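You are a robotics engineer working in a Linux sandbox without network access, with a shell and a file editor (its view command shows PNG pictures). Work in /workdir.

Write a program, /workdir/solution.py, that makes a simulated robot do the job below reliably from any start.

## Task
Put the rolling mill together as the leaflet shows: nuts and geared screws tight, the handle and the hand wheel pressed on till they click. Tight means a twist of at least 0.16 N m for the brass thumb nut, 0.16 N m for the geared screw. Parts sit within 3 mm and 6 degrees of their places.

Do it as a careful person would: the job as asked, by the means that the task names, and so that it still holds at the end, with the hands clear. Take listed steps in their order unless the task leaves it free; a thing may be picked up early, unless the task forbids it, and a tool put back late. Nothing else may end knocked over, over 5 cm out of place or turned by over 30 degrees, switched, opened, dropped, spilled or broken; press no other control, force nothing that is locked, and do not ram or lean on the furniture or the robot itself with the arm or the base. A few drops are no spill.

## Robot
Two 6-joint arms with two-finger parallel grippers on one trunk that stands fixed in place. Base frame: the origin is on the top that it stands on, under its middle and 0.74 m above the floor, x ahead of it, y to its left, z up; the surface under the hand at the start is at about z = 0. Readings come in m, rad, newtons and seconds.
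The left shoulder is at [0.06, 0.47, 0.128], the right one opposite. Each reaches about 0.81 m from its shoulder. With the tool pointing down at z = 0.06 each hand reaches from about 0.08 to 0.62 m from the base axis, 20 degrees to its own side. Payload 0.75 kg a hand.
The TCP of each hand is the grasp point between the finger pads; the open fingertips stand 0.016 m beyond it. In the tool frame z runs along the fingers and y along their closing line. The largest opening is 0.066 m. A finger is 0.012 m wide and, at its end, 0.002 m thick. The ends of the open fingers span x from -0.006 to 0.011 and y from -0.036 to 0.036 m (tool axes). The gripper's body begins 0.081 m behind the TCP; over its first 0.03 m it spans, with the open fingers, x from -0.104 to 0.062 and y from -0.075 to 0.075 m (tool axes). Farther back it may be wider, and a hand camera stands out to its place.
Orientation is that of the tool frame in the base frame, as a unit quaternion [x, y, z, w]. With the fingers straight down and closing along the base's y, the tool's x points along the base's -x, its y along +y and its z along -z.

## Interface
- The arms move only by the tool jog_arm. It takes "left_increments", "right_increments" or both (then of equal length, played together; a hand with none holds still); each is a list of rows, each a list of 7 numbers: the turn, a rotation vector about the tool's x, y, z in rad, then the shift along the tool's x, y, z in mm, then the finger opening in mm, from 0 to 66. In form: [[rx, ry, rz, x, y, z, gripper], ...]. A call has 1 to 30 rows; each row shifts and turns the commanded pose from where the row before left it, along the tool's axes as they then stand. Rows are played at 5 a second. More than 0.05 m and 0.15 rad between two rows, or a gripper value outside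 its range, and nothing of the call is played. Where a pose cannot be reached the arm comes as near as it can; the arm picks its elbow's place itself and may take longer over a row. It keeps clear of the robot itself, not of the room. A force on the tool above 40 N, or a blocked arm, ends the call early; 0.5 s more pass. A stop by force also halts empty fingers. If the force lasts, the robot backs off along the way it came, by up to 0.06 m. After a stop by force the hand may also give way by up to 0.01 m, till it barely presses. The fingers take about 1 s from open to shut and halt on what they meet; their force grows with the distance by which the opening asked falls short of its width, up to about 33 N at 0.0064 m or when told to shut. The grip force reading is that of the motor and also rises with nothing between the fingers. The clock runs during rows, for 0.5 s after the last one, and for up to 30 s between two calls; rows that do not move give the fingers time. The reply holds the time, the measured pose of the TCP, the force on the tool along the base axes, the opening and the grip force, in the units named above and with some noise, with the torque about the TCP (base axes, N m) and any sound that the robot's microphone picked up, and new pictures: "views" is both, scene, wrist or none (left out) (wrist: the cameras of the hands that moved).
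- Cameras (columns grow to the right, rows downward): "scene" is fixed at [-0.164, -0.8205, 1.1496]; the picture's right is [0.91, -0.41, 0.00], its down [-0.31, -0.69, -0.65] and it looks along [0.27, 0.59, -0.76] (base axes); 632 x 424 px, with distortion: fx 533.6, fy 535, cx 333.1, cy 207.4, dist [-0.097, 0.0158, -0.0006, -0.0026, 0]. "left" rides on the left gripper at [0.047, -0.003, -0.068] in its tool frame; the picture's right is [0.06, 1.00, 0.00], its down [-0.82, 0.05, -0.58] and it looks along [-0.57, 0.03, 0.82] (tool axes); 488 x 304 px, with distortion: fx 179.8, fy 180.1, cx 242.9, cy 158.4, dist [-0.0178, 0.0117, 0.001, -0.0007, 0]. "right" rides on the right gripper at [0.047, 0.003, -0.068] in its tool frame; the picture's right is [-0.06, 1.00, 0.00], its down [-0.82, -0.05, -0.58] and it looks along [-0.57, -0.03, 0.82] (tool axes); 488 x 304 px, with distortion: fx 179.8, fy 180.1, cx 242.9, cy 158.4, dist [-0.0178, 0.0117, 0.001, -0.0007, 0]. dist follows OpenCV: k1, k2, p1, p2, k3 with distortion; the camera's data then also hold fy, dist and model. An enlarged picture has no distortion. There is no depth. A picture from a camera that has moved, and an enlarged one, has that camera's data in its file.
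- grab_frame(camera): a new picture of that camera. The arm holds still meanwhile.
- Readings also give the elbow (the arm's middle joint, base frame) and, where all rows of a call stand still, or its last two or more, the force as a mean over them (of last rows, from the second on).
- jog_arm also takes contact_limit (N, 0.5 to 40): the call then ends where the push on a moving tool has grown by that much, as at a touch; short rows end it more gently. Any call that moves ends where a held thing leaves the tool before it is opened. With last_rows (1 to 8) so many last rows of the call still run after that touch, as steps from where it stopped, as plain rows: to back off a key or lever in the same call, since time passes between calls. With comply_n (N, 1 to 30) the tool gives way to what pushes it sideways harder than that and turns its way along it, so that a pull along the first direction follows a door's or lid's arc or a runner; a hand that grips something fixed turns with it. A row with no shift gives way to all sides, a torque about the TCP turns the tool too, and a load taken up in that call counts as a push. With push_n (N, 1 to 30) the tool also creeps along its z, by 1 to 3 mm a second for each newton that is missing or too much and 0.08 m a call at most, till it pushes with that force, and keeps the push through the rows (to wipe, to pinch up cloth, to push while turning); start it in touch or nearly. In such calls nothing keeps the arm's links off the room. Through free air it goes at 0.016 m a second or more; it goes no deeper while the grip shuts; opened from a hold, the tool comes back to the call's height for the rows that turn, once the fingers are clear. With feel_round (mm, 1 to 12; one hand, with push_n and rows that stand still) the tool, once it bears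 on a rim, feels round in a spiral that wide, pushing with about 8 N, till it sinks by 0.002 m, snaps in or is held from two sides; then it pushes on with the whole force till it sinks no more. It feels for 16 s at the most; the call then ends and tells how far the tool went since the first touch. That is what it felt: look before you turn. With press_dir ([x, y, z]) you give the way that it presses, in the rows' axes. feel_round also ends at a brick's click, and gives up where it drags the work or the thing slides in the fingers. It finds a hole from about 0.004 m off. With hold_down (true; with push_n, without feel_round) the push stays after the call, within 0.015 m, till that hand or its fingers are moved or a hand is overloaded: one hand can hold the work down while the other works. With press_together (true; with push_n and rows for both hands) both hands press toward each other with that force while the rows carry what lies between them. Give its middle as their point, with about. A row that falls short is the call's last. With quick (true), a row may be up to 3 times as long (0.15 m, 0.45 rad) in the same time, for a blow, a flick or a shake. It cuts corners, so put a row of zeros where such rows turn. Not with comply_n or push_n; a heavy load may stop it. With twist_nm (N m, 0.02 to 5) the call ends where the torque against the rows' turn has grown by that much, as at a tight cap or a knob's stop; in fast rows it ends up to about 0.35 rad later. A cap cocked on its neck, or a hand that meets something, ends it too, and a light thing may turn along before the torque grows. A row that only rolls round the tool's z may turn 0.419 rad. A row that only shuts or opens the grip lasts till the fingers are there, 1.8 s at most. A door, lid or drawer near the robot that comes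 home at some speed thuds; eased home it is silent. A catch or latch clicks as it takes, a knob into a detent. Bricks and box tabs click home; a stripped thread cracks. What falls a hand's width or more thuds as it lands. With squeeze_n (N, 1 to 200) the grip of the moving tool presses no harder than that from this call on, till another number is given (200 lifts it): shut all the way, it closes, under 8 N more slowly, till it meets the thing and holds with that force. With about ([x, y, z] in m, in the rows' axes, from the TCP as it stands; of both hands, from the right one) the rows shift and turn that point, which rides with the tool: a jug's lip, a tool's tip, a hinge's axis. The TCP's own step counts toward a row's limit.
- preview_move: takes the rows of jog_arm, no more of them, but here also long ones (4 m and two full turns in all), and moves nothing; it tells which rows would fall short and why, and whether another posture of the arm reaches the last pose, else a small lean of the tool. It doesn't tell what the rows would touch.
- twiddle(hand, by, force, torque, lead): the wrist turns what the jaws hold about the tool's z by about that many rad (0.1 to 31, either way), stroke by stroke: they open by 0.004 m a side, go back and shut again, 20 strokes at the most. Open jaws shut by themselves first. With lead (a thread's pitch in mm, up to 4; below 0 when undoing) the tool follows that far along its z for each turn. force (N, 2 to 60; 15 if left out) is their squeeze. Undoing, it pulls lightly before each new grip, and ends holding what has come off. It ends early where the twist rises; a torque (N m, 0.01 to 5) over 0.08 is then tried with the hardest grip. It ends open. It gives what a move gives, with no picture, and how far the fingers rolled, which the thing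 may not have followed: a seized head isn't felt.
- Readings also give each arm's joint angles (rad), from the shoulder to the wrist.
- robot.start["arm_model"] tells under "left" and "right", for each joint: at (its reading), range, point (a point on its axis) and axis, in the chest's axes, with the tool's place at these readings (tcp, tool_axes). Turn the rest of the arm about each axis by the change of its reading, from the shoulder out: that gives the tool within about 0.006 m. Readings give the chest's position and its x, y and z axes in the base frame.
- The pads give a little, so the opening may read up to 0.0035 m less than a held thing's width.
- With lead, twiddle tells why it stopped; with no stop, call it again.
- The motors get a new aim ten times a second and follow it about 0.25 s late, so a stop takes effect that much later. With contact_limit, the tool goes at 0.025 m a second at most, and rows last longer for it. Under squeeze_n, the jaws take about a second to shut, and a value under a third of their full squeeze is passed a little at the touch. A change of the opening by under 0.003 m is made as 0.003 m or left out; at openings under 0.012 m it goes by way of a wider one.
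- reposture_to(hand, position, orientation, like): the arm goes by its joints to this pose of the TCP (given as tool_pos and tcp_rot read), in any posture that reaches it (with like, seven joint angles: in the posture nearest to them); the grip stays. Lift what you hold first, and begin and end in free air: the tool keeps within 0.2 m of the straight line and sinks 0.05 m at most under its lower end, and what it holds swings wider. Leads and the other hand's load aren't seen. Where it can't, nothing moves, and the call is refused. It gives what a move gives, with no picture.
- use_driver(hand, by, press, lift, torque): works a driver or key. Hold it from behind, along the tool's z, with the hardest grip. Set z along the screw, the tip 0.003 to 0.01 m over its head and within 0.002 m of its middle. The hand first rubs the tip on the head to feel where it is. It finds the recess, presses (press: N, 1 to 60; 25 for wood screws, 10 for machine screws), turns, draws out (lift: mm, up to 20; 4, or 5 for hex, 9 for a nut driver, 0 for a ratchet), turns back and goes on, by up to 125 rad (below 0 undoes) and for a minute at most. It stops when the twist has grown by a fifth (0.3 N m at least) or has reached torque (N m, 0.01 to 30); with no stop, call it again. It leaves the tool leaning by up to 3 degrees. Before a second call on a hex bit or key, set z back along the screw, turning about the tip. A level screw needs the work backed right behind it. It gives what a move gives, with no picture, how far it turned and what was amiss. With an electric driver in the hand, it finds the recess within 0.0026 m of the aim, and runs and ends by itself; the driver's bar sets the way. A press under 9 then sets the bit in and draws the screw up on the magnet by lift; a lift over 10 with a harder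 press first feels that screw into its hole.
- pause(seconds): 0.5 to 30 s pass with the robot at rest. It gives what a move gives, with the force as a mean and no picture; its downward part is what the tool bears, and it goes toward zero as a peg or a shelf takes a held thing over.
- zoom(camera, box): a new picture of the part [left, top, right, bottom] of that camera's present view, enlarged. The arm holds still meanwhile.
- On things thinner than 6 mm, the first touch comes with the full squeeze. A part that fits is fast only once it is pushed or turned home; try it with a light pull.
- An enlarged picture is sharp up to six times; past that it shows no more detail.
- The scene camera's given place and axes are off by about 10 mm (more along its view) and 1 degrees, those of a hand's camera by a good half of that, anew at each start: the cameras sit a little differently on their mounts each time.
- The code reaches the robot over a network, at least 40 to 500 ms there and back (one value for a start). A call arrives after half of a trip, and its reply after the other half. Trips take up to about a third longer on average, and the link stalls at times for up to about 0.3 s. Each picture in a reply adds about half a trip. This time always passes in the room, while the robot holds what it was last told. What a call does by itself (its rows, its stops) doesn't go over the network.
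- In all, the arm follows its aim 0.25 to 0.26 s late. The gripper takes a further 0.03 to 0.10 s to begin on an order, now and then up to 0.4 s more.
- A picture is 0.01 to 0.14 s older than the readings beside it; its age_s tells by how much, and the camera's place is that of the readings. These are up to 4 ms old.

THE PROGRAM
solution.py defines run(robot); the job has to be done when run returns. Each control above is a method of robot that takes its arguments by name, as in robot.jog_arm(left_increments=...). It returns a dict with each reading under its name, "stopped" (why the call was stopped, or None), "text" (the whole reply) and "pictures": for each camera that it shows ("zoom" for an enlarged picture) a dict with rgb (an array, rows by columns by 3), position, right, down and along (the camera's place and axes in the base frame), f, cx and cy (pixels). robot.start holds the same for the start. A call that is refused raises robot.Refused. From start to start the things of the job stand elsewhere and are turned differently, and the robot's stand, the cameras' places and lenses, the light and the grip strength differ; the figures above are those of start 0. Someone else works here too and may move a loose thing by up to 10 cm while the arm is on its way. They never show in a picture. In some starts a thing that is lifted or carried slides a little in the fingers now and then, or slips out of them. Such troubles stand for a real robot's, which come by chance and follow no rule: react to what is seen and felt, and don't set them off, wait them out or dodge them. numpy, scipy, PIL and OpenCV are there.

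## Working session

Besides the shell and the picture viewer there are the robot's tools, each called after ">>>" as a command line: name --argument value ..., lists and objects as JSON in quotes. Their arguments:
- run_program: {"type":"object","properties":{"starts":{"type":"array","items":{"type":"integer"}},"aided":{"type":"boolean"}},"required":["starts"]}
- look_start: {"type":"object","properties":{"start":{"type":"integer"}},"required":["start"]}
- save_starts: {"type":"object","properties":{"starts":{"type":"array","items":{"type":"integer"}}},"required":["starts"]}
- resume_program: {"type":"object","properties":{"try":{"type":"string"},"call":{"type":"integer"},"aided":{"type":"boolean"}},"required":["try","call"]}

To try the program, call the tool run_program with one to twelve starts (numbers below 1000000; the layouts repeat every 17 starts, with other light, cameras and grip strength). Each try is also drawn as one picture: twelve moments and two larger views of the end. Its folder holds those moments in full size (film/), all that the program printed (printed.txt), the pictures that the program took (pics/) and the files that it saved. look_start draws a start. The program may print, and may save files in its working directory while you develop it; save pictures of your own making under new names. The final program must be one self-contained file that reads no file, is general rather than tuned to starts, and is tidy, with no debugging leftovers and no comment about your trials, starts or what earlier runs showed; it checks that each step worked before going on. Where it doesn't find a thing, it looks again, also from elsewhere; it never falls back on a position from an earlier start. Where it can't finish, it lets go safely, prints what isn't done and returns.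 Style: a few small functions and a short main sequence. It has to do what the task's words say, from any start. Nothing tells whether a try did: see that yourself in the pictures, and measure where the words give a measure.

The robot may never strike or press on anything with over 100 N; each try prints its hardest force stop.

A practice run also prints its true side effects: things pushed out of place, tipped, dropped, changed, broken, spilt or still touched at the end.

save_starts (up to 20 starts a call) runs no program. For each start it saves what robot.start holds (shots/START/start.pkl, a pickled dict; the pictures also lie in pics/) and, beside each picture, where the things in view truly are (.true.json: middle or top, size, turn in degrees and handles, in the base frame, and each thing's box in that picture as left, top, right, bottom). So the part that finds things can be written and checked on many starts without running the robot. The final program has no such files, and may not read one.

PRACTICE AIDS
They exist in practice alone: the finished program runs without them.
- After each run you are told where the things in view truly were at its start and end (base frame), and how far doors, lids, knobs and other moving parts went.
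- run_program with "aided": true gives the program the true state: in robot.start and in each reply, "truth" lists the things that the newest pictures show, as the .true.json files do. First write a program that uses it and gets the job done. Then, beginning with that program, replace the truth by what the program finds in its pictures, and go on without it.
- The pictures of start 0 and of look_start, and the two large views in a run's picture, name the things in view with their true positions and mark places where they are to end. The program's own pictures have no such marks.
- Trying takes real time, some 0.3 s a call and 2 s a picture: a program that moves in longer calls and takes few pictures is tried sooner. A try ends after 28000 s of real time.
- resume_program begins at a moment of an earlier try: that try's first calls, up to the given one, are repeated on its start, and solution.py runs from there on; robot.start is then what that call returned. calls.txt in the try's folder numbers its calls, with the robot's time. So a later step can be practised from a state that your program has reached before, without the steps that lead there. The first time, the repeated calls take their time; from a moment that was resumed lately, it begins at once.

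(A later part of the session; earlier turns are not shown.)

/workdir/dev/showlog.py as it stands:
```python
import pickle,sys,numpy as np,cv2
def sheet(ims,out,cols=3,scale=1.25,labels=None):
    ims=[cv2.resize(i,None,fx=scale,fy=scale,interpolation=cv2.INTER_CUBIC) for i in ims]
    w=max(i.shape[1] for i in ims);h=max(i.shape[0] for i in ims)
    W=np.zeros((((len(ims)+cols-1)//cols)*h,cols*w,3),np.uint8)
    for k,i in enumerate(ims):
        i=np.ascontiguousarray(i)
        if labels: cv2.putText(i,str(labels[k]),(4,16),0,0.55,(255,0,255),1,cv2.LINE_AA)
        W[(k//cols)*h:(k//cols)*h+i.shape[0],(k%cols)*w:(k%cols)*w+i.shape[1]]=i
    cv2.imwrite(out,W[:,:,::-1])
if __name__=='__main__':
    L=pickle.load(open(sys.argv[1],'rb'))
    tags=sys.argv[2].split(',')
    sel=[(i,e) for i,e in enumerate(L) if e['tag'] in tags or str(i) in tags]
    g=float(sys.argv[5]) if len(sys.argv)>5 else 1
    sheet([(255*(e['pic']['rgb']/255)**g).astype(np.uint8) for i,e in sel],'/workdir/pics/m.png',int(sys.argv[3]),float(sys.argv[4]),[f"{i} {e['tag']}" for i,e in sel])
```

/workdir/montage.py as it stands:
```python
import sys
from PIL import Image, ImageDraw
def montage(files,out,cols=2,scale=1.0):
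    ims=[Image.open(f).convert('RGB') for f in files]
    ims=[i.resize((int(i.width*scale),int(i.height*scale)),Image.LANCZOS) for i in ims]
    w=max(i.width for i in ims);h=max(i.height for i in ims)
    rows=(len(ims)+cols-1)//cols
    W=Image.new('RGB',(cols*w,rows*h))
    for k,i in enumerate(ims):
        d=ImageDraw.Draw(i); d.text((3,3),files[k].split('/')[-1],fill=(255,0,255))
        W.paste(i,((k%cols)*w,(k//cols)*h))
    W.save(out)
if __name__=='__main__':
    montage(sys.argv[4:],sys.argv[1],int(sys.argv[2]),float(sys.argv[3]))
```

View /workdir/pics/m1.png

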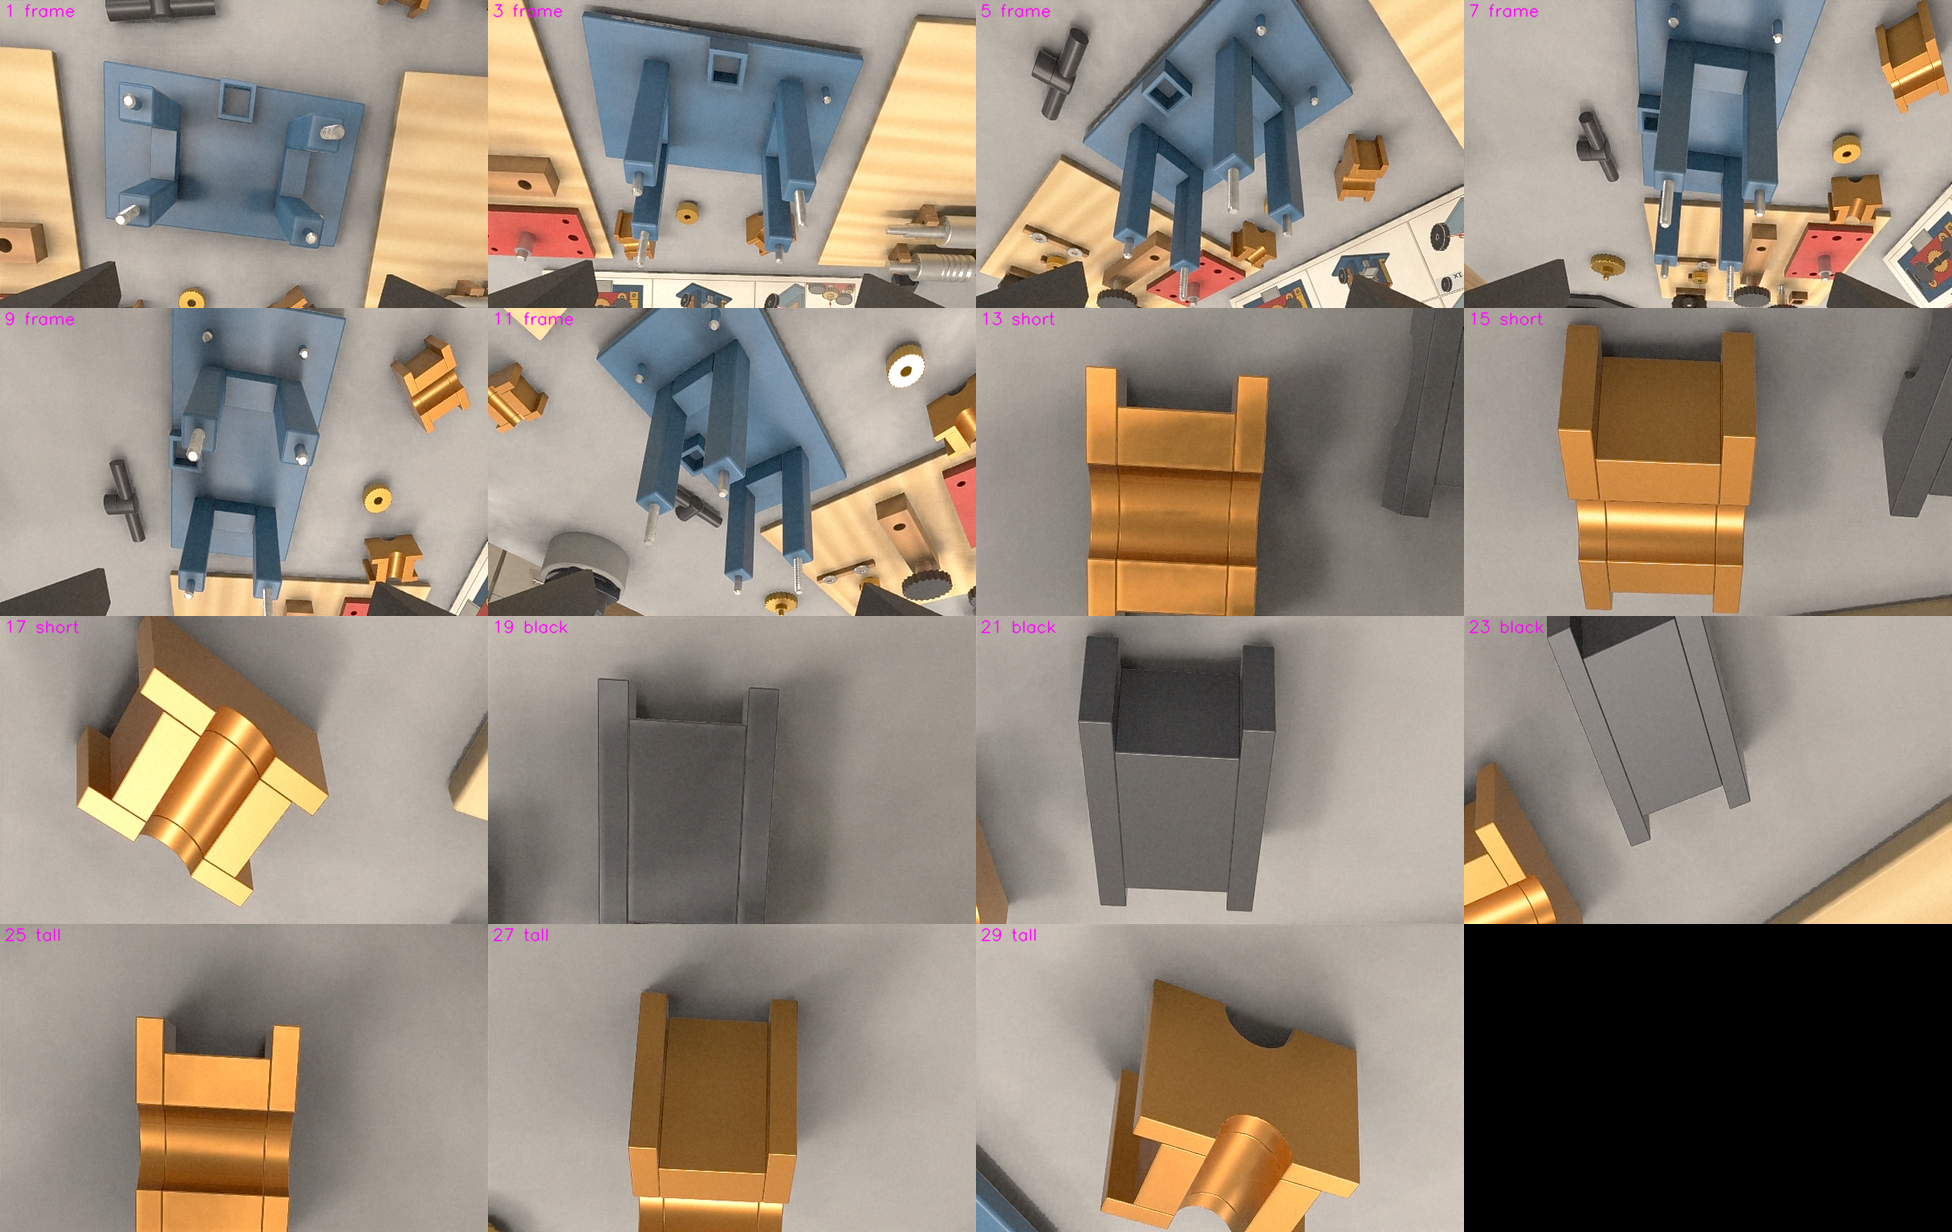

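View /workdir/pics/m2.png

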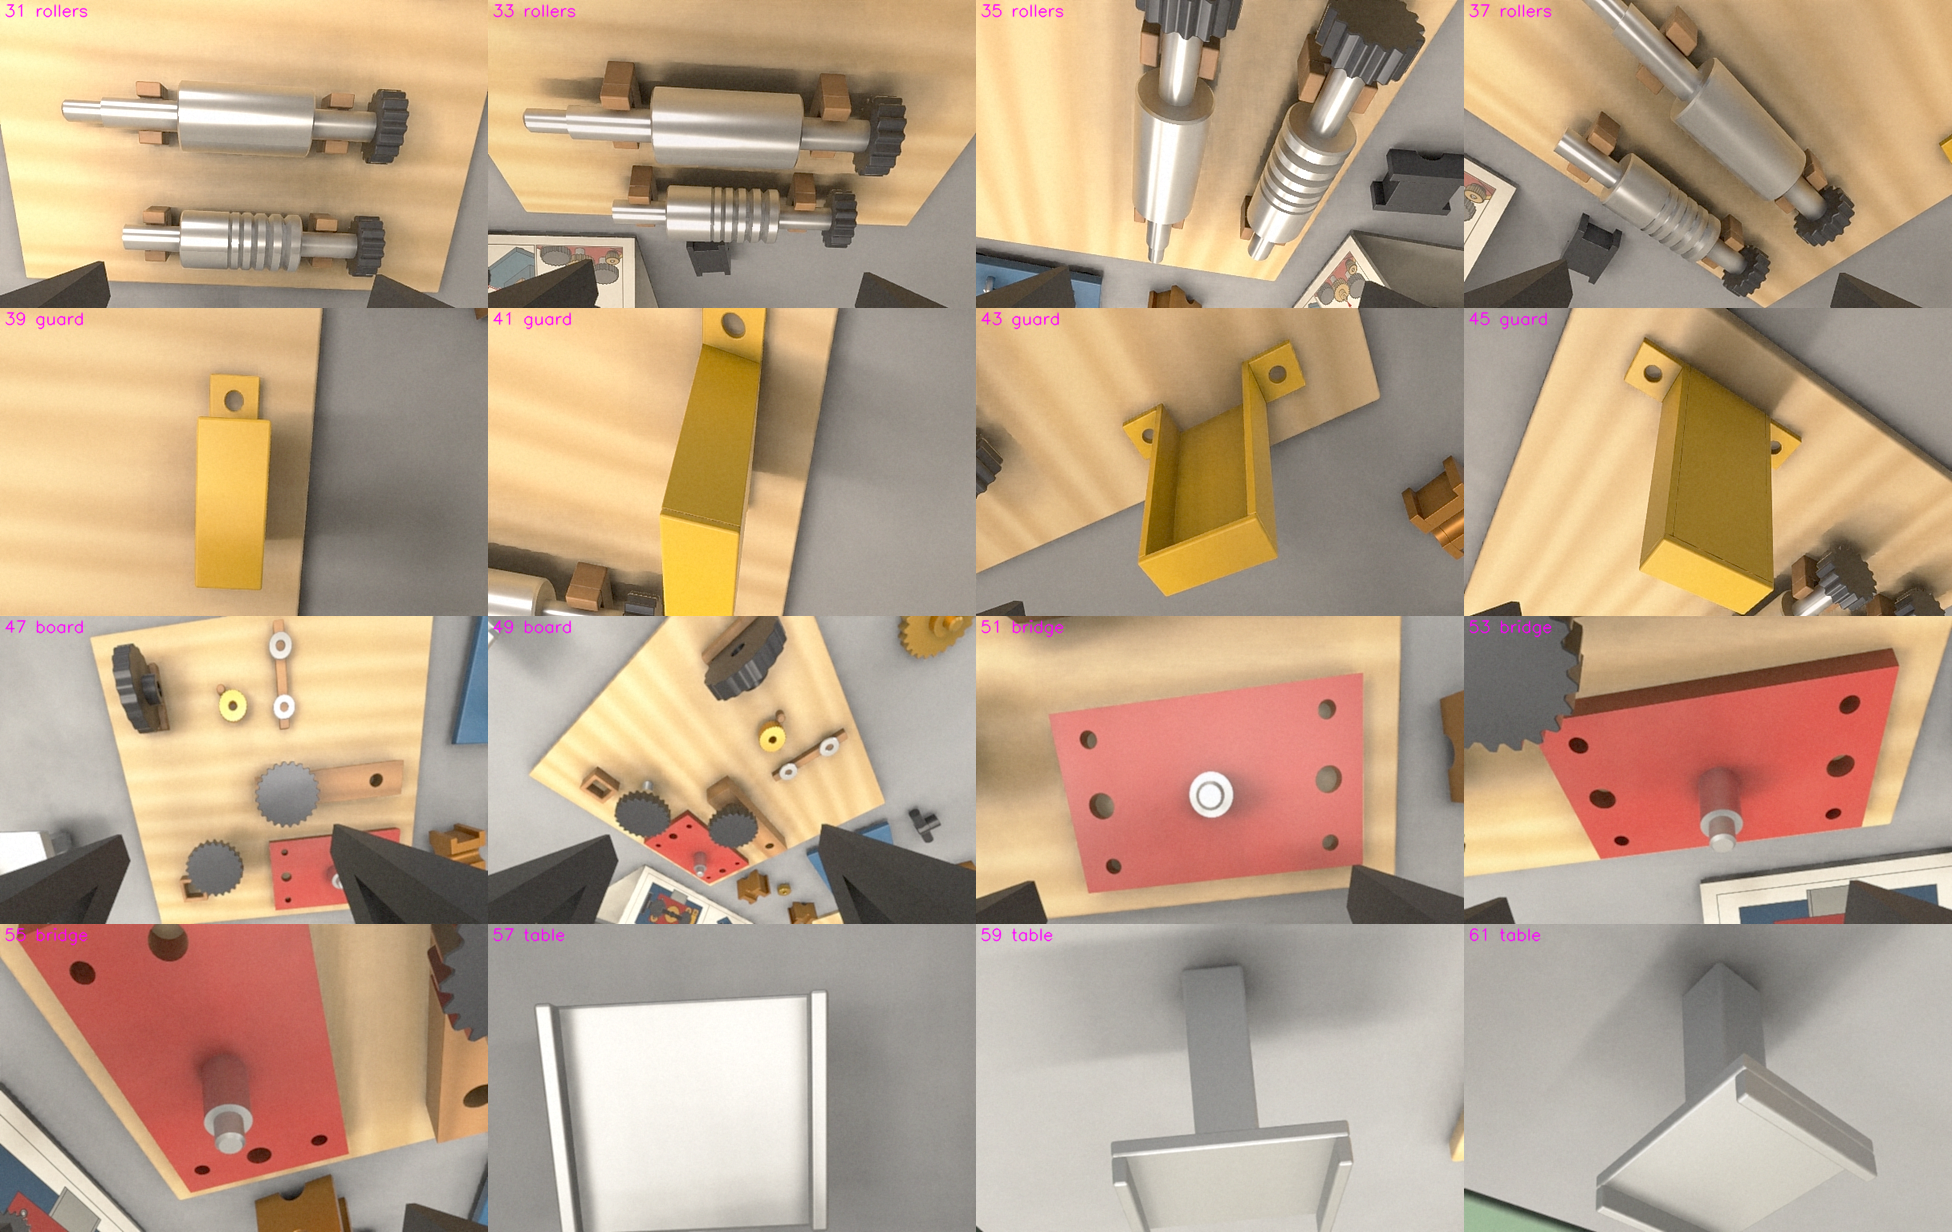

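View /workdir/pics/m.png

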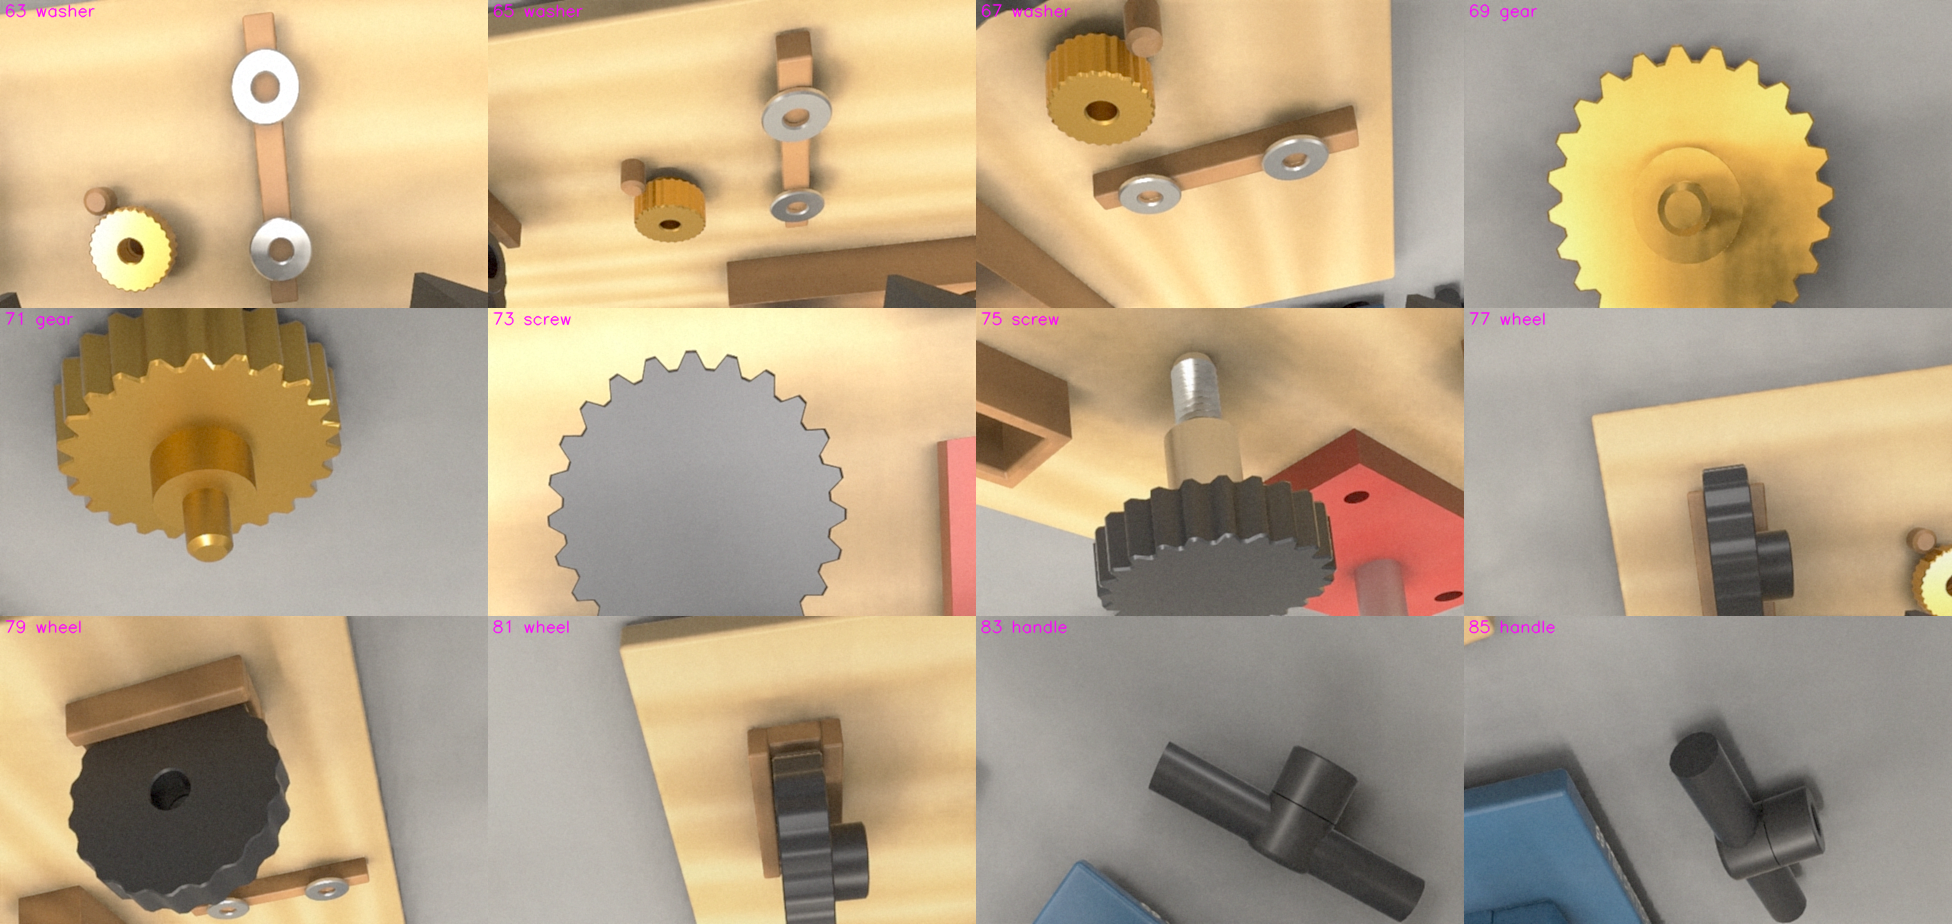

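```bash
cd /workdir
cat > dev/geom.py <<'EOF'
# ---------------------------------------------------------------- poses (4 x 4 matrices, millimetres)

X, Y, Z = np.eye(3)


def pose(at=(0, 0, 0), turn=None):
    T = np.eye(4)
    T[:3, 3] = at
    if turn is not None:
        T[:3, :3] = turn
    return T


def spin(axis, degrees):
    return pose(turn=Rotation.from_rotvec(np.radians(degrees) * np.asarray(axis, float)).as_matrix())


def shift(x=0.0, y=0.0, z=0.0):
    return pose((x, y, z))


def inv(T):
    return pose(-T[:3, :3].T @ T[:3, 3], T[:3, :3].T)


def apply(T, points):
    return np.asarray(points, float) @ T[:3, :3].T + T[:3, 3]


def nudge(step):
    """The pose of a step: a shift, then a rotation vector."""
    return pose(step[:3], cv2.Rodrigues(np.asarray(step[3:], float))[0])


def step_of(T):
    return np.r_[T[:3, 3], Rotation.from_matrix(T[:3, :3]).as_rotvec()]


def unit(v):
    v = np.asarray(v, float)
    return v / (np.linalg.norm(v, axis=-1, keepdims=True) + 1e-12)


def angle(a, b):
    return np.degrees(np.arccos(np.clip(unit(a) @ unit(b), -1, 1)))


EOF
cat > dev/shape.py <<'EOF'
# ---------------------------------------------------------------- shapes and their edges

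class Shape:
    """A thing as convex solids, which hide what lies behind them, and the edges that a picture shows."""

    def __init__(self, pitch=1.5):
        self.pitch, self.solids, self.barrels = pitch, [], []
        self.points, self.tangents = np.zeros((0, 3)), np.zeros((0, 3))

    def count(self, length):
        return max(1, int(round(length / self.pitch)))

    def edge(self, points, tangents):
        self.points = np.vstack([self.points, points])
        self.tangents = np.vstack([self.tangents, np.broadcast_to(unit(tangents), points.shape)])

    def path(self, *corners):
        for a, b in zip(np.array(corners[:-1], float), np.array(corners[1:], float)):
            n = self.count(np.linalg.norm(b - a))
            self.edge(a + np.outer((np.arange(n) + 0.5) / n, b - a), b - a)

    def ring(self, centre, radius, axis=2, arc=(0, 360)):
        u, v = np.eye(3)[(axis + 1) % 3], np.eye(3)[(axis + 2) % 3]
        n = self.count(radius * np.radians(arc[1] - arc[0]))
        t = np.radians(arc[0] + (np.arange(n)[:, None] + 0.5) / n * (arc[1] - arc[0]))
        self.edge(centre + radius * (np.cos(t) * u + np.sin(t) * v), np.cos(t) * v - np.sin(t) * u)

    def box(self, x, y, z, edges=True):
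        low, high = np.sort([x, y, z], axis=1).T
        self.solids.append(np.c_[np.vstack([np.eye(3), -np.eye(3)]), np.r_[-high, low]])
        for axis in range(3 if edges else 0):
            for a, b in itertools.product((low, high), repeat=2):
                ends = np.array([low, high], float)
                ends[:, axis - 1], ends[:, axis - 2] = a[axis - 1], b[axis - 2]
                self.path(*ends)

    def rod(self, radius, span, axis=2, at=(0, 0, 0), edges=True):
        w, u, v = np.roll(np.eye(3), -axis, axis=0)
        a, b = (np.array(at) + w * s for s in sorted(span))
        t = np.arange(12)[:, None] * np.pi / 6
        sides = np.cos(t) * u + np.sin(t) * v
        self.solids.append(np.vstack([np.c_[sides, -sides @ a - 0.96 * radius], [*w, -w @ b], [*-w, w @ a]]))
        if edges:
            self.ring(a, radius, axis)
            self.ring(b, radius, axis)
            n = self.count(abs(span[1] - span[0]))
            self.barrels.append((a + np.outer((np.arange(n) + 0.5) / n, b - a), w, radius))

    def hull(self, corners):
        self.solids.append(np.unique(ConvexHull(corners).equations.round(5), axis=0))

    def add(self, other, T):
        """Take in another shape that stands at the pose T."""
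        self.solids += [planes @ inv(T) for planes in other.solids]
        self.barrels += [(apply(T, line), T[:3, :3] @ w, r) for line, w, r in other.barrels]
        self.edge(apply(T, other.points), other.tangents @ T[:3, :3].T)
        return self

    def depth(self, points):
        """How far the points lie inside the shape (below zero: outside)."""
        planes, starts = np.vstack(self.solids), np.cumsum([0] + [len(s) for s in self.solids[:-1]])
        return -np.maximum.reduceat(points @ planes[:, :3].T + planes[:, 3], starts, axis=1).min(1)

    def hides(self, points, eye):
        """Which of the points the shape hides from the eye."""
        planes = np.vstack(self.solids).astype(np.float32)
        starts = np.cumsum([0] + [len(s) for s in self.solids[:-1]])
        near = points.astype(np.float32) @ planes[:, :3].T + planes[:, 3] + np.float32(0.08)
        fall = near - (planes[:, :3] @ eye + planes[:, 3]).astype(np.float32)
        cross = near / np.where(np.abs(fall) < 1e-6, np.float32(1e-6), fall)
        enter = np.maximum.reduceat(np.where(fall > -1e-6, cross, np.float32(0)), starts, axis=1)
        leave = np.minimum.reduceat(np.where(fall > -1e-6, np.float32(1), cross), starts, axis=1)
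        return (np.maximum(enter, 0) < np.minimum(leave, 1)).any(1)

    def drop_seams(self):
        """Forget the edges along which two solids meet flush."""
        u = unit(np.cross(self.tangents, np.where(np.abs(self.tangents[:, 2:]) > 0.9, X, Z)))
        v = np.cross(self.tangents, u)
        inside = sum(self.depth(self.points + 0.2 * (a * u + b * v)) > 0 for a in (-1, 1) for b in (-1, 1))
        self.points, self.tangents = self.points[inside % 2 == 1], self.tangents[inside % 2 == 1]

    def outline(self, eye):
        """All edge points and their directions, with the outlines of round bodies as seen from the eye."""
        points, tangents = [self.points], [self.tangents]
        for line, w, radius in self.barrels:
            out = eye - line[0] - w * ((eye - line[0]) @ w)
            c = radius / max(np.linalg.norm(out), 1e-6)
            for side in ((-1, 1) if c < 0.9 else ()):
                points.append(line + radius * (c * unit(out) + side * np.sqrt(1 - c * c) * np.cross(w, unit(out))))
                tangents.append(np.tile(w, (len(line), 1)))
        return np.vstack(points), np.vstack(tangents)


EOF
cat > dev/view.py <<'EOF'
# ---------------------------------------------------------------- pictures, and shapes fitted to them

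class View:
    """A picture without distortion. Poses called `seen` lead from a thing's axes to the camera's."""

    def __init__(self, picture):
        rgb, self.f = picture['rgb'], float(picture['f'])
        self.centre = np.array([picture['cx'], picture['cy']], float)
        if 'dist' in picture:
            lens = np.array([[self.f, 0, picture['cx']], [0, picture['fy'], picture['cy']], [0, 0, 1]])
            ideal = np.array([[self.f, 0, picture['cx']], [0, self.f, picture['cy']], [0, 0, 1]])
            maps = cv2.initUndistortRectifyMap(lens, np.array(picture['dist'], float), None, ideal, rgb.shape[1::-1], cv2.CV_32FC1)
            rgb = cv2.remap(rgb, *maps, cv2.INTER_CUBIC, borderMode=cv2.BORDER_REPLICATE)
        self.rgb, self.size = rgb, np.array(rgb.shape[1::-1])
        self.tone = cv2.GaussianBlur(np.sqrt(rgb.astype(np.float32) + 6) * 16, (0, 0), 0.7)
        self.maps = {}

    def project(self, points):
        return self.centre + self.f * points[..., :2] / np.maximum(points[..., 2:], 1.0)

    def shows(self, points, margin=3):
        pixels = self.project(points)
        return (points[..., 2] > 10) & (pixels > margin).all(-1) & (pixels < self.size - 1 - margin).all(-1)

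    def edges(self, shape, seen, others=(), most=600):
        """The shape's edge points that are in sight; others are (shape, seen) of things that may hide it."""
        eye = inv(seen)[:3, 3]
        points, tangents = shape.outline(eye)
        keep = np.flatnonzero(self.shows(apply(seen, points)))
        keep = keep[np.linspace(0, len(keep) - 1, min(len(keep), 2 * most)).astype(int)]
        keep = keep[np.abs((unit(points[keep] - eye) * tangents[keep]).sum(1)) < 0.985]
        for other, where in [(shape, seen), *others]:
            if len(keep) and other.solids:
                keep = keep[~other.hides(apply(inv(where) @ seen, points[keep]), inv(where)[:3, 3])]
        return points[keep], tangents[keep]

    def trace(self, points, tangents, seen):
        """Pixels of edge points, and the normals of the edges in the picture."""
        pixels = self.project(apply(seen, points))
        along = unit(self.project(apply(seen, points + 0.1 * tangents)) - pixels)
        return pixels, along[:, ::-1] * [-1, 1]

    def edge_maps(self, scale):
        """For each of eight directions, how clearly an edge runs that way near each pixel of a smaller copy."""
        if scale not in self.maps:
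            small = cv2.resize(self.tone, None, fx=1 / scale, fy=1 / scale, interpolation=cv2.INTER_AREA)
            gx, gy = cv2.Sobel(small, -1, 1, 0) / 8, cv2.Sobel(small, -1, 0, 1) / 8
            xx, yy, xy = (gx * gx).sum(2), (gy * gy).sum(2), (gx * gy).sum(2)
            power, way = xx + yy, np.arctan2(2 * xy, xx - yy) / 2
            clear = power / (power + 0.5 * cv2.blur(power, (7, 7)) + 4 * np.median(power) + 2)
            maps = [(clear * np.cos(way - k * np.pi / 8) ** 12).astype(np.float32) for k in range(8)]
            self.maps[scale] = np.array([cv2.GaussianBlur(cv2.dilate(m, np.ones((2, 2))), (0, 0), 0.8) for m in maps])
        return self.maps[scale]

    def slide(self, points, tangents, seen, reach, scale):
        """Slide the edges over the picture by up to `reach` pixels: the best score and the pose that gives it."""
        maps, r = self.edge_maps(scale), int(np.ceil(reach / scale))
        if (scale, r) not in self.maps:
            self.maps[scale, r] = np.pad(maps, ((0, 0), (r, r), (r, r)), constant_values=0.15)
        pixels, normals = self.trace(points, tangents, seen)
        ways = np.round(np.arctan2(normals[:, 1], normals[:, 0]) * 8 / np.pi).astype(int) % 8
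        cells = np.clip(np.round((pixels + 0.5) / scale).astype(int), 0, np.array(maps.shape[:0:-1]) - 1)
        windows = np.lib.stride_tricks.sliding_window_view(self.maps[scale, r], (2 * r + 1, 2 * r + 1), (1, 2))
        score = windows[ways, cells[:, 1], cells[:, 0]].mean(0)
        row, column = np.unravel_index(score.argmax(), score.shape)
        middle = apply(seen, points.mean(0))
        moved = middle + np.array([column - r, row - r, 0]) * scale * middle[2] / self.f
        return score.max(), nudge(np.r_[0, 0, 0, np.cross(unit(middle), unit(moved))]) @ seen

    def crossings(self, pixels, normals, reach):
        """Along each normal: the places of the colour steps within reach, and their strengths."""
        s = np.arange(-reach - 2, reach + 3, dtype=np.float32)
        along = normals[:, ::-1] * [1, -1]
        profile = 0
        for t in (-1.5, 0, 1.5):
            grid = ((pixels + t * along)[:, None] + s[:, None] * normals[:, None]).astype(np.float32)
            profile = profile + cv2.remap(self.tone, grid[..., 0], grid[..., 1], cv2.INTER_LINEAR, borderMode=cv2.BORDER_REPLICATE) / 3
        rise = np.linalg.norm(profile[:, 2:] - profile[:, :-2], axis=2) / 2
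        a, b, c = rise[:, :-2], rise[:, 1:-1], rise[:, 2:]
        floor = 1.0 + 2.0 * np.median(rise)
        strength = np.where((b > a) & (b >= c), b * b / (b * b + floor ** 2 + 0.1 * b.max(1, keepdims=True) ** 2), 0)
        return s[2:-2] + np.clip(0.5 * (a - c) / np.minimum(a - 2 * b + c, -1e-6), -0.5, 0.5), strength

    def fit(self, shape, seen, spread, others=(), reaches=(8, 4, 2.5), prior=None):
        """Pull the shape's edges onto the picture's. `spread` is the covariance of the prior, as a step in the
        shape's axes. Gives the pose, the information that the picture adds and the share of edges that were met."""
        prior, stiff = seen if prior is None else prior, np.linalg.inv(spread)
        for reach in reaches:
            points, tangents = self.edges(shape, seen, others)
            if len(points) < 12:
                return seen, np.zeros((6, 6)), 0.0
            pixels, normals = self.trace(points, tangents, seen)
            places, strength = self.crossings(pixels, normals, int(np.ceil(reach)) + 1)
            for width in np.geomspace(reach * 0.6, max(reach * 0.25, 0.7), 4):
                inside = apply(seen, points)
                gaps = places - ((self.project(inside) - pixels) * normals).sum(1, keepdims=True)
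                votes = strength / (1 + (gaps / width) ** 2) ** 2
                pick = np.arange(len(points)), votes.argmax(1)
                slope = np.c_[normals, -(normals * inside[:, :2]).sum(1) / inside[:, 2]] * self.f / inside[:, 2:] @ seen[:3, :3]
                J = np.c_[slope, np.cross(points, slope)]
                weights = votes[pick] * min(1, 40 / len(points)) / max(0.7, 0.15 * self.f / inside[:, 2].mean()) ** 2
                info = J.T * weights @ J
                seen = seen @ nudge(np.linalg.solve(info + stiff, J.T * weights @ gaps[pick] - stiff @ step_of(inv(prior) @ seen)))
        return seen, info, float(np.mean((strength * (np.abs(gaps) < max(1.2, 0.3 * self.f / inside[:, 2].mean()))).max(1) > 0.35))


EOF
cat > dev/head.py <<'EOF'
import itertools

import cv2
import numpy as np
from scipy.spatial import ConvexHull
from scipy.spatial.transform import Rotation

EOF
cat > dev/devlib.py <<'EOF'
import pickle, sys, json, time
sys.path.insert(0,'/workdir/dev')
for _f in ('head','geom','shape','view'):
    exec(open(f'/workdir/dev/{_f}.py').read())
from showlog import sheet
np.set_printoptions(precision=2,suppress=True,linewidth=200)
def campose(p): 
    R=np.array([p['right'],p['down'],p['along']]).T
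    return pose(np.array(p['position'])*1000,Rotation.from_matrix(R).as_matrix())
def draw(v,items,k=2,g=0.7,others=()):
    im=cv2.resize((255*(v.rgb/255)**g).astype(np.uint8),None,fx=k,fy=k,interpolation=cv2.INTER_CUBIC)
    for j,(sh,seen) in enumerate(items):
        P,T=v.edges(sh,seen,[o for i,o in enumerate(items) if i!=j]+list(others),most=1500)
        if len(P)==0: continue
        for u in v.project(apply(seen,P)):
            cv2.circle(im,tuple(int(round(((a+.5)*k-.5)*16)) for a in u),int(16*0.9),(0,255,0),-1,cv2.LINE_AA,4)
    return im
def search(v,sh,seen,deg=8,roll=6,others=(),scales=(1,)):
    P,T=v.edges(sh,seen,others,most=200)
    if len(P)<10: return 0,seen
    mid=apply(seen,P.mean(0)); ext=np.ptp(v.project(apply(seen,P)),axis=0).max()
    scale=max(1,int(ext/60)); best=(0,seen)
    for s in scales:
      for r in np.arange(-roll,roll+.1,2):
        S=pose(mid*(s-1))@spin(unit(mid),r)@seen
        c=v.slide(P,T,S,v.f*np.radians(deg),scale)
        if c[0]>best[0]: best=c
    return best
EOF
cat > dev/measure.py <<'EOF'
from devlib import *
from scipy.optimize import least_squares
LOG=pickle.load(open('/workdir/runs/005_start0/log.pkl','rb'))
def build(fn,d,pitch,counts=None):
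    s=Shape(pitch); rec=[]
    it=iter(counts) if counts else None
    def count(l):
        n=next(it) if it else max(1,int(round(l/pitch))); rec.append(n); return n
    s.count=count
    s.drop_seams_real=s.drop_seams
    if counts is not None:
        def ds():
            m=next(it); s.points,s.tangents=s.points[m],s.tangents[m]
    else:
        def ds():
            P=s.points.copy(); s.tangents=np.c_[s.tangents]; 
            u = unit(np.cross(s.tangents, np.where(np.abs(s.tangents[:, 2:]) > 0.9, X, Z))); v = np.cross(s.tangents, u)
            m = sum(s.depth(s.points + 0.2 * (a * u + b * v)) > 0 for a in (-1, 1) for b in (-1, 1))%2==1
            rec.append(m); s.points,s.tangents=s.points[m],s.tangents[m]
    s.drop_seams=ds
    fn(s,type('D',(),d)); return s,rec
def measure(fn,d,fixed,views,seens,pitch=1.0,reaches=(10,6,4,3,2,2),name='m',others=None,k=1.3,cols=3,sig=3.0):
    d=dict(d); keys=[k_ for k_ in d if k_ not in fixed]; d0=dict(d)
    for reach in reaches:
        sh,rec=build(fn,d,pitch); obs=[]
        for v,S in zip(views,seens):
            eye=inv(S)[:3,3]; P,T=sh.outline(eye)
            m=v.shows(apply(S,P))&~sh.hides(P,eye)&(np.abs((unit(P-eye)*T).sum(1))<.985)
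            px,n=v.trace(P[m],T[m],S); pl,st=v.crossings(px,n,int(reach)+1)
            votes=st/(1+(pl/(reach*.6))**2)**2; pk=np.arange(len(px)),votes.argmax(1)
            obs.append((m,px+n*pl[pk][:,None],n,np.sqrt(st[pk]),eye))
        cache={}
        def res(x):
            key=tuple(x[:len(keys)])
            if key not in cache:
                s2=build(fn,{**d,**dict(zip(keys,key))},pitch,rec)[0]
                cache[key]=[s2.outline(o[4])[0][o[0]] for o in obs]
            out=[]
            for i,(v,S,o) in enumerate(zip(views,seens,obs)):
                S2=S@nudge(x[len(keys)+6*i:len(keys)+6*i+6]*[1,1,1,.01,.01,.01])
                out.append(((v.project(apply(S2,cache[key][i]))-o[1])*o[2]).sum(1)*o[3])
            return np.concatenate(out+[(x[:len(keys)]-[d0[k_] for k_ in keys])/sig,x[len(keys):]*.03])
        r=least_squares(res,np.r_[[d[k_] for k_ in keys],np.zeros(6*len(views))],loss='cauchy',f_scale=max(.5,reach*.2),max_nfev=8,diff_step=None)
        d.update(zip(keys,r.x)); seens=[S@nudge(r.x[len(keys)+6*i:len(keys)+6*i+6]*[1,1,1,.01,.01,.01]) for i,S in enumerate(seens)]
    print(name,{k_:round(float(v),2) for k_,v in d.items()},'med',np.median(np.abs(r.fun)).round(2))
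    sh=build(fn,d,pitch*1.5)[0]
    sheet([draw(v,[(sh,S)],k) for v,S in zip(views,seens)],f'/workdir/pics/{name}.png',cols,1)
    return d,seens
def start(fn,d,idx,T,log=None,pitch=1.0,deg=9,scales=(.94,.97,1,1.03,1.06)):
    log=log or LOG
    sh=build(fn,d,pitch)[0]; views=[View(log[i]['pic']) for i in idx]; seens=[]
    for v,i in zip(views,idx):
        S=inv(campose(log[i]['pic']))@T
        sc,S=search(v,sh,S,deg,scales=scales)
        S=v.fit(sh,S,np.diag([5,5,5,.04,.04,.04])**2,reaches=(12,8,5))[0]; seens.append(S)
    return views,seens
EOF
cat > dev/m_frame.py <<'EOF'
from measure import *
def frame(s,d):
    s.box((-95,95),(-55,55),(d.z0,d.z1))
    for a in (-1,1):
        for b in (-1,1):
            s.box((a*d.xi,a*d.xo),(b*d.yi,b*d.yo),(d.z1,d.top))
        s.box((a*d.sxi,a*d.sxo),(-d.yi,d.yi),(d.z1,d.sill))
    yc=-d.sy
    for a in (-1,1):
        s.box((a*d.si,a*d.so),(yc-d.so,yc+d.so),(d.z1,d.sz))
        s.box((-d.si,d.si),(yc+a*d.si,yc+a*d.so),(d.z1,d.sz))
    s.drop_seams()
    for a in (-1,1):
        s.rod(d.rs,(d.top,146),at=(a*d.px,a*d.py,0))
        s.rod(d.rp,(d.top,d.pt),at=(a*d.px,-a*d.py,0))
        s.rod(d.rg,(d.z1,d.gt),at=(-d.gx,a*d.gy,0))
d=dict(z0=2,z1=10,xi=39,xo=57,yi=16,yo=34,top=122,sxi=39,sxo=57,sill=25,sy=42,si=8,so=11,sz=24,rs=3,rp=3,px=48,py=25,pt=134,rg=3,gx=75,gy=31,gt=22)
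if __name__=='__main__':
    V,S=start(frame,d,[1,3,5,7,9,11],shift(279,48,0)@spin(Z,-95),pitch=2)
    d,S=measure(frame,d,[],V,S,pitch=2,name='m')
EOF
cd dev; time python3 m_frame.py
```

```text
m {'z0': 8.12, 'z1': 16.32, 'xi': 40.06, 'xo': 56.48, 'yi': 17.33, 'yo': 34.77, 'top': 120.23, 'sxi': 39.47, 'sxo': 57.08, 'sill': 35.98, 'sy': 42.48, 'si': 8.97, 'so': 12.39, 'sz': 29.84, 'rs': 2.99, 'rp': 2.88, 'px': 48.47, 'py': 26.24, 'pt': 134.75, 'rg': 2.59, 'gx': 75.26, 'gy': 31.39, 'gt': 29.16} med 0.23
real	0m26.299s
user	0m34.418s
sys	0m0.527s
```

View /workdir/pics/m.png

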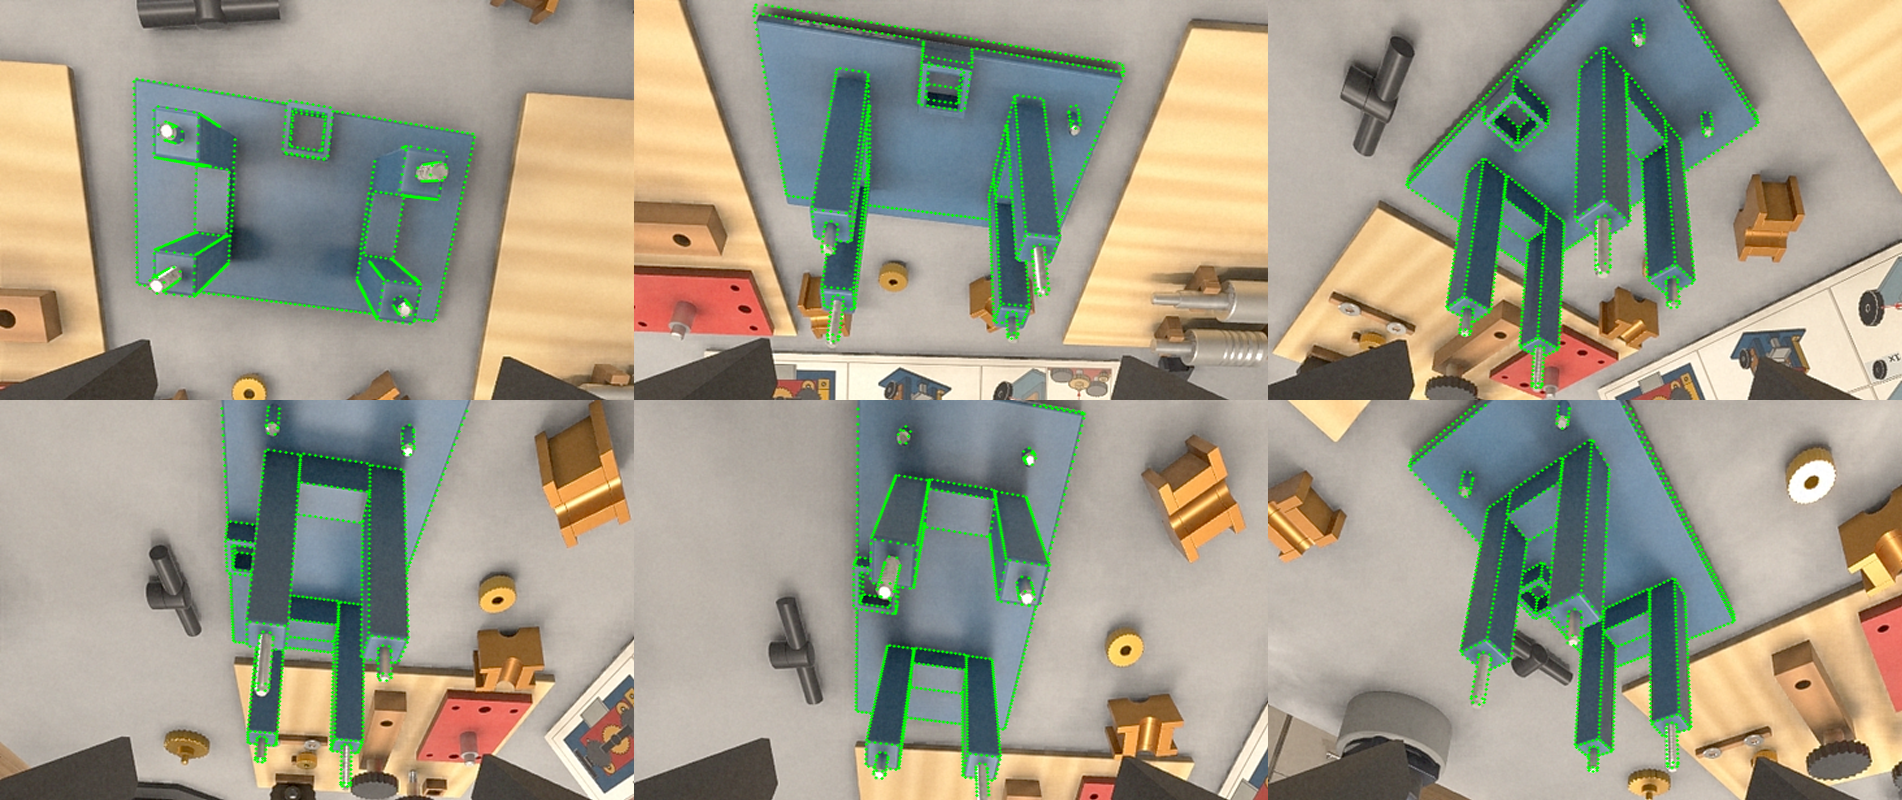

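```bash
cd /workdir/dev; cat > m_frame.py <<'EOF'
from measure import *
def frame(s,d):
    s.box((-95,95),(-55,55),(d.z0,d.z1))
    for a in (-1,1):
        for b in (-1,1):
            s.box((a*d.xi,a*d.xo),(b*d.yi,b*d.yo),(d.z1,d.top))
        s.box((a*d.xi,a*d.xo),(-d.yi,d.yi),(d.z1,d.sill))
    yc=-d.sy
    for a in (-1,1):
        s.box((a*d.si,a*d.so),(yc-d.so,yc+d.so),(d.z1,d.sz))
        s.box((-d.si,d.si),(yc+a*d.si,yc+a*d.so),(d.z1,d.sz))
    s.drop_seams()
    for a in (-1,1):
        s.rod(d.rs,(d.top,d.st),at=(a*d.px,a*d.py,0))
        s.rod(d.rp,(d.top,d.pt),at=(a*d.px,-a*d.py,0))
        s.rod(d.rg,(d.z1,d.gt),at=(-d.gx,a*d.gy,0))
d=dict(z0=3,z1=13,xi=40,xo=56.5,yi=17.3,yo=34.8,top=117,sill=33,sy=42,si=9,so=12.4,sz=27,rs=3,rp=3,px=48,py=26,pt=131.5,rg=2.6,gx=75,gy=31,gt=27,st=146)
if __name__=='__main__':
    V,S=start(frame,d,[1,3,5,7,9,11],shift(279,48,0)@spin(Z,-95),pitch=2)
    d,S=measure(frame,d,['z1'],V,S,pitch=2,name='m',reaches=(5,4,3,2,2))
    sh=build(frame,d,3)[0]
    ims=[draw(V[i],[(sh,S[i])],3) for i in (1,2)]
    sheet([ims[0][:,250:1200],ims[1][:,280:1230]],'/workdir/pics/m.png',2,1)
EOF
python3 m_frame.py
cat > m_blocks.py <<'EOF'
from measure import *
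def block(up,down):
  def f(s,d):
    lo,hi=(d.r-d.off if down else 0),(d.h-d.r+d.off if up else d.h)
    for z,on,sg in ((d.h,up,1),(0,down,-1)):
        g=np.sqrt(d.r**2-d.off**2) if on else 0
        for b in (-1,1):
            s.path((-d.t,b*g,z),(-d.t,b*22,z),(-d.ti,b*22,z),(-d.ti,b*d.w,z),(d.ti,b*d.w,z),(d.ti,b*22,z),(d.t,b*22,z),(d.t,b*g,z))
            if on: s.path((-d.t,b*g,z),(d.t,b*g,z)); s.ring(np.array([b*d.t,0,z+sg*d.off]),d.r,0,(185,355) if sg>0 else (5,175))
    for a in (-1,1):
        for b in (-1,1):
            for x,y in ((d.t,22),(d.ti,22),(d.ti,d.w)): s.path((a*x,b*y,0),(a*x,b*y,d.h))
            s.box((a*d.ti,a*d.t),(b*d.r,b*22),(0,d.h),False)
        s.box((-d.t,d.t),(a*d.r,a*d.w),(0,d.h),False)
    s.box((-d.t,d.t),(-d.w,d.w),(lo,hi),False)
  return f
if __name__=='__main__':
  for name,up,down,h,idx,T in (('short',1,0,22,[13,15,17],shift(150,169,0)@spin(Z,75)),('black',0,1,18,[19,21,23],shift(142,228,0)@spin(Z,-108)),('tall',1,1,35,[25,27,29],shift(406,106,0)@spin(Z,41))):
    d=dict(h=h,r=7.3,off=0,t=14.5,ti=9.5,w=15.5); f=block(up,down)
    V,S=start(f,d,idx,T)
    measure(f,d,['off'],V,S,name=name,reaches=(14,10,6,4,3),k=1)
EOF
python3 m_blocks.py; cd ..; python3 montage.py pics/m1.png 1 1 pics/short.png pics/black.png pics/tall.png
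```

```text
m {'z0': 5.31, 'z1': 13.0, 'xi': 39.84, 'xo': 56.71, 'yi': 17.43, 'yo': 34.67, 'top': 116.8, 'sill': 32.28, 'sy': 42.41, 'si': 8.93, 'so': 12.43, 'sz': 26.59, 'rs': 2.94, 'rp': 2.89, 'px': 48.46, 'py': 26.25, 'pt': 131.39, 'rg': 2.59, 'gx': 75.28, 'gy': 31.38, 'gt': 25.84, 'st': 145.05} med 0.24
short {'h': 21.92, 'r': 7.63, 'off': 0.0, 't': 14.63, 'ti': 9.71, 'w': 16.4} med 0.16
black {'h': 17.71, 'r': 7.35, 'off': 0.0, 't': 14.58, 'ti': 9.65, 'w': 16.32} med 0.19
tall {'h': 34.78, 'r': 7.66, 'off': 0.0, 't': 14.56, 'ti': 9.64, 'w': 16.39} med 0.14
```

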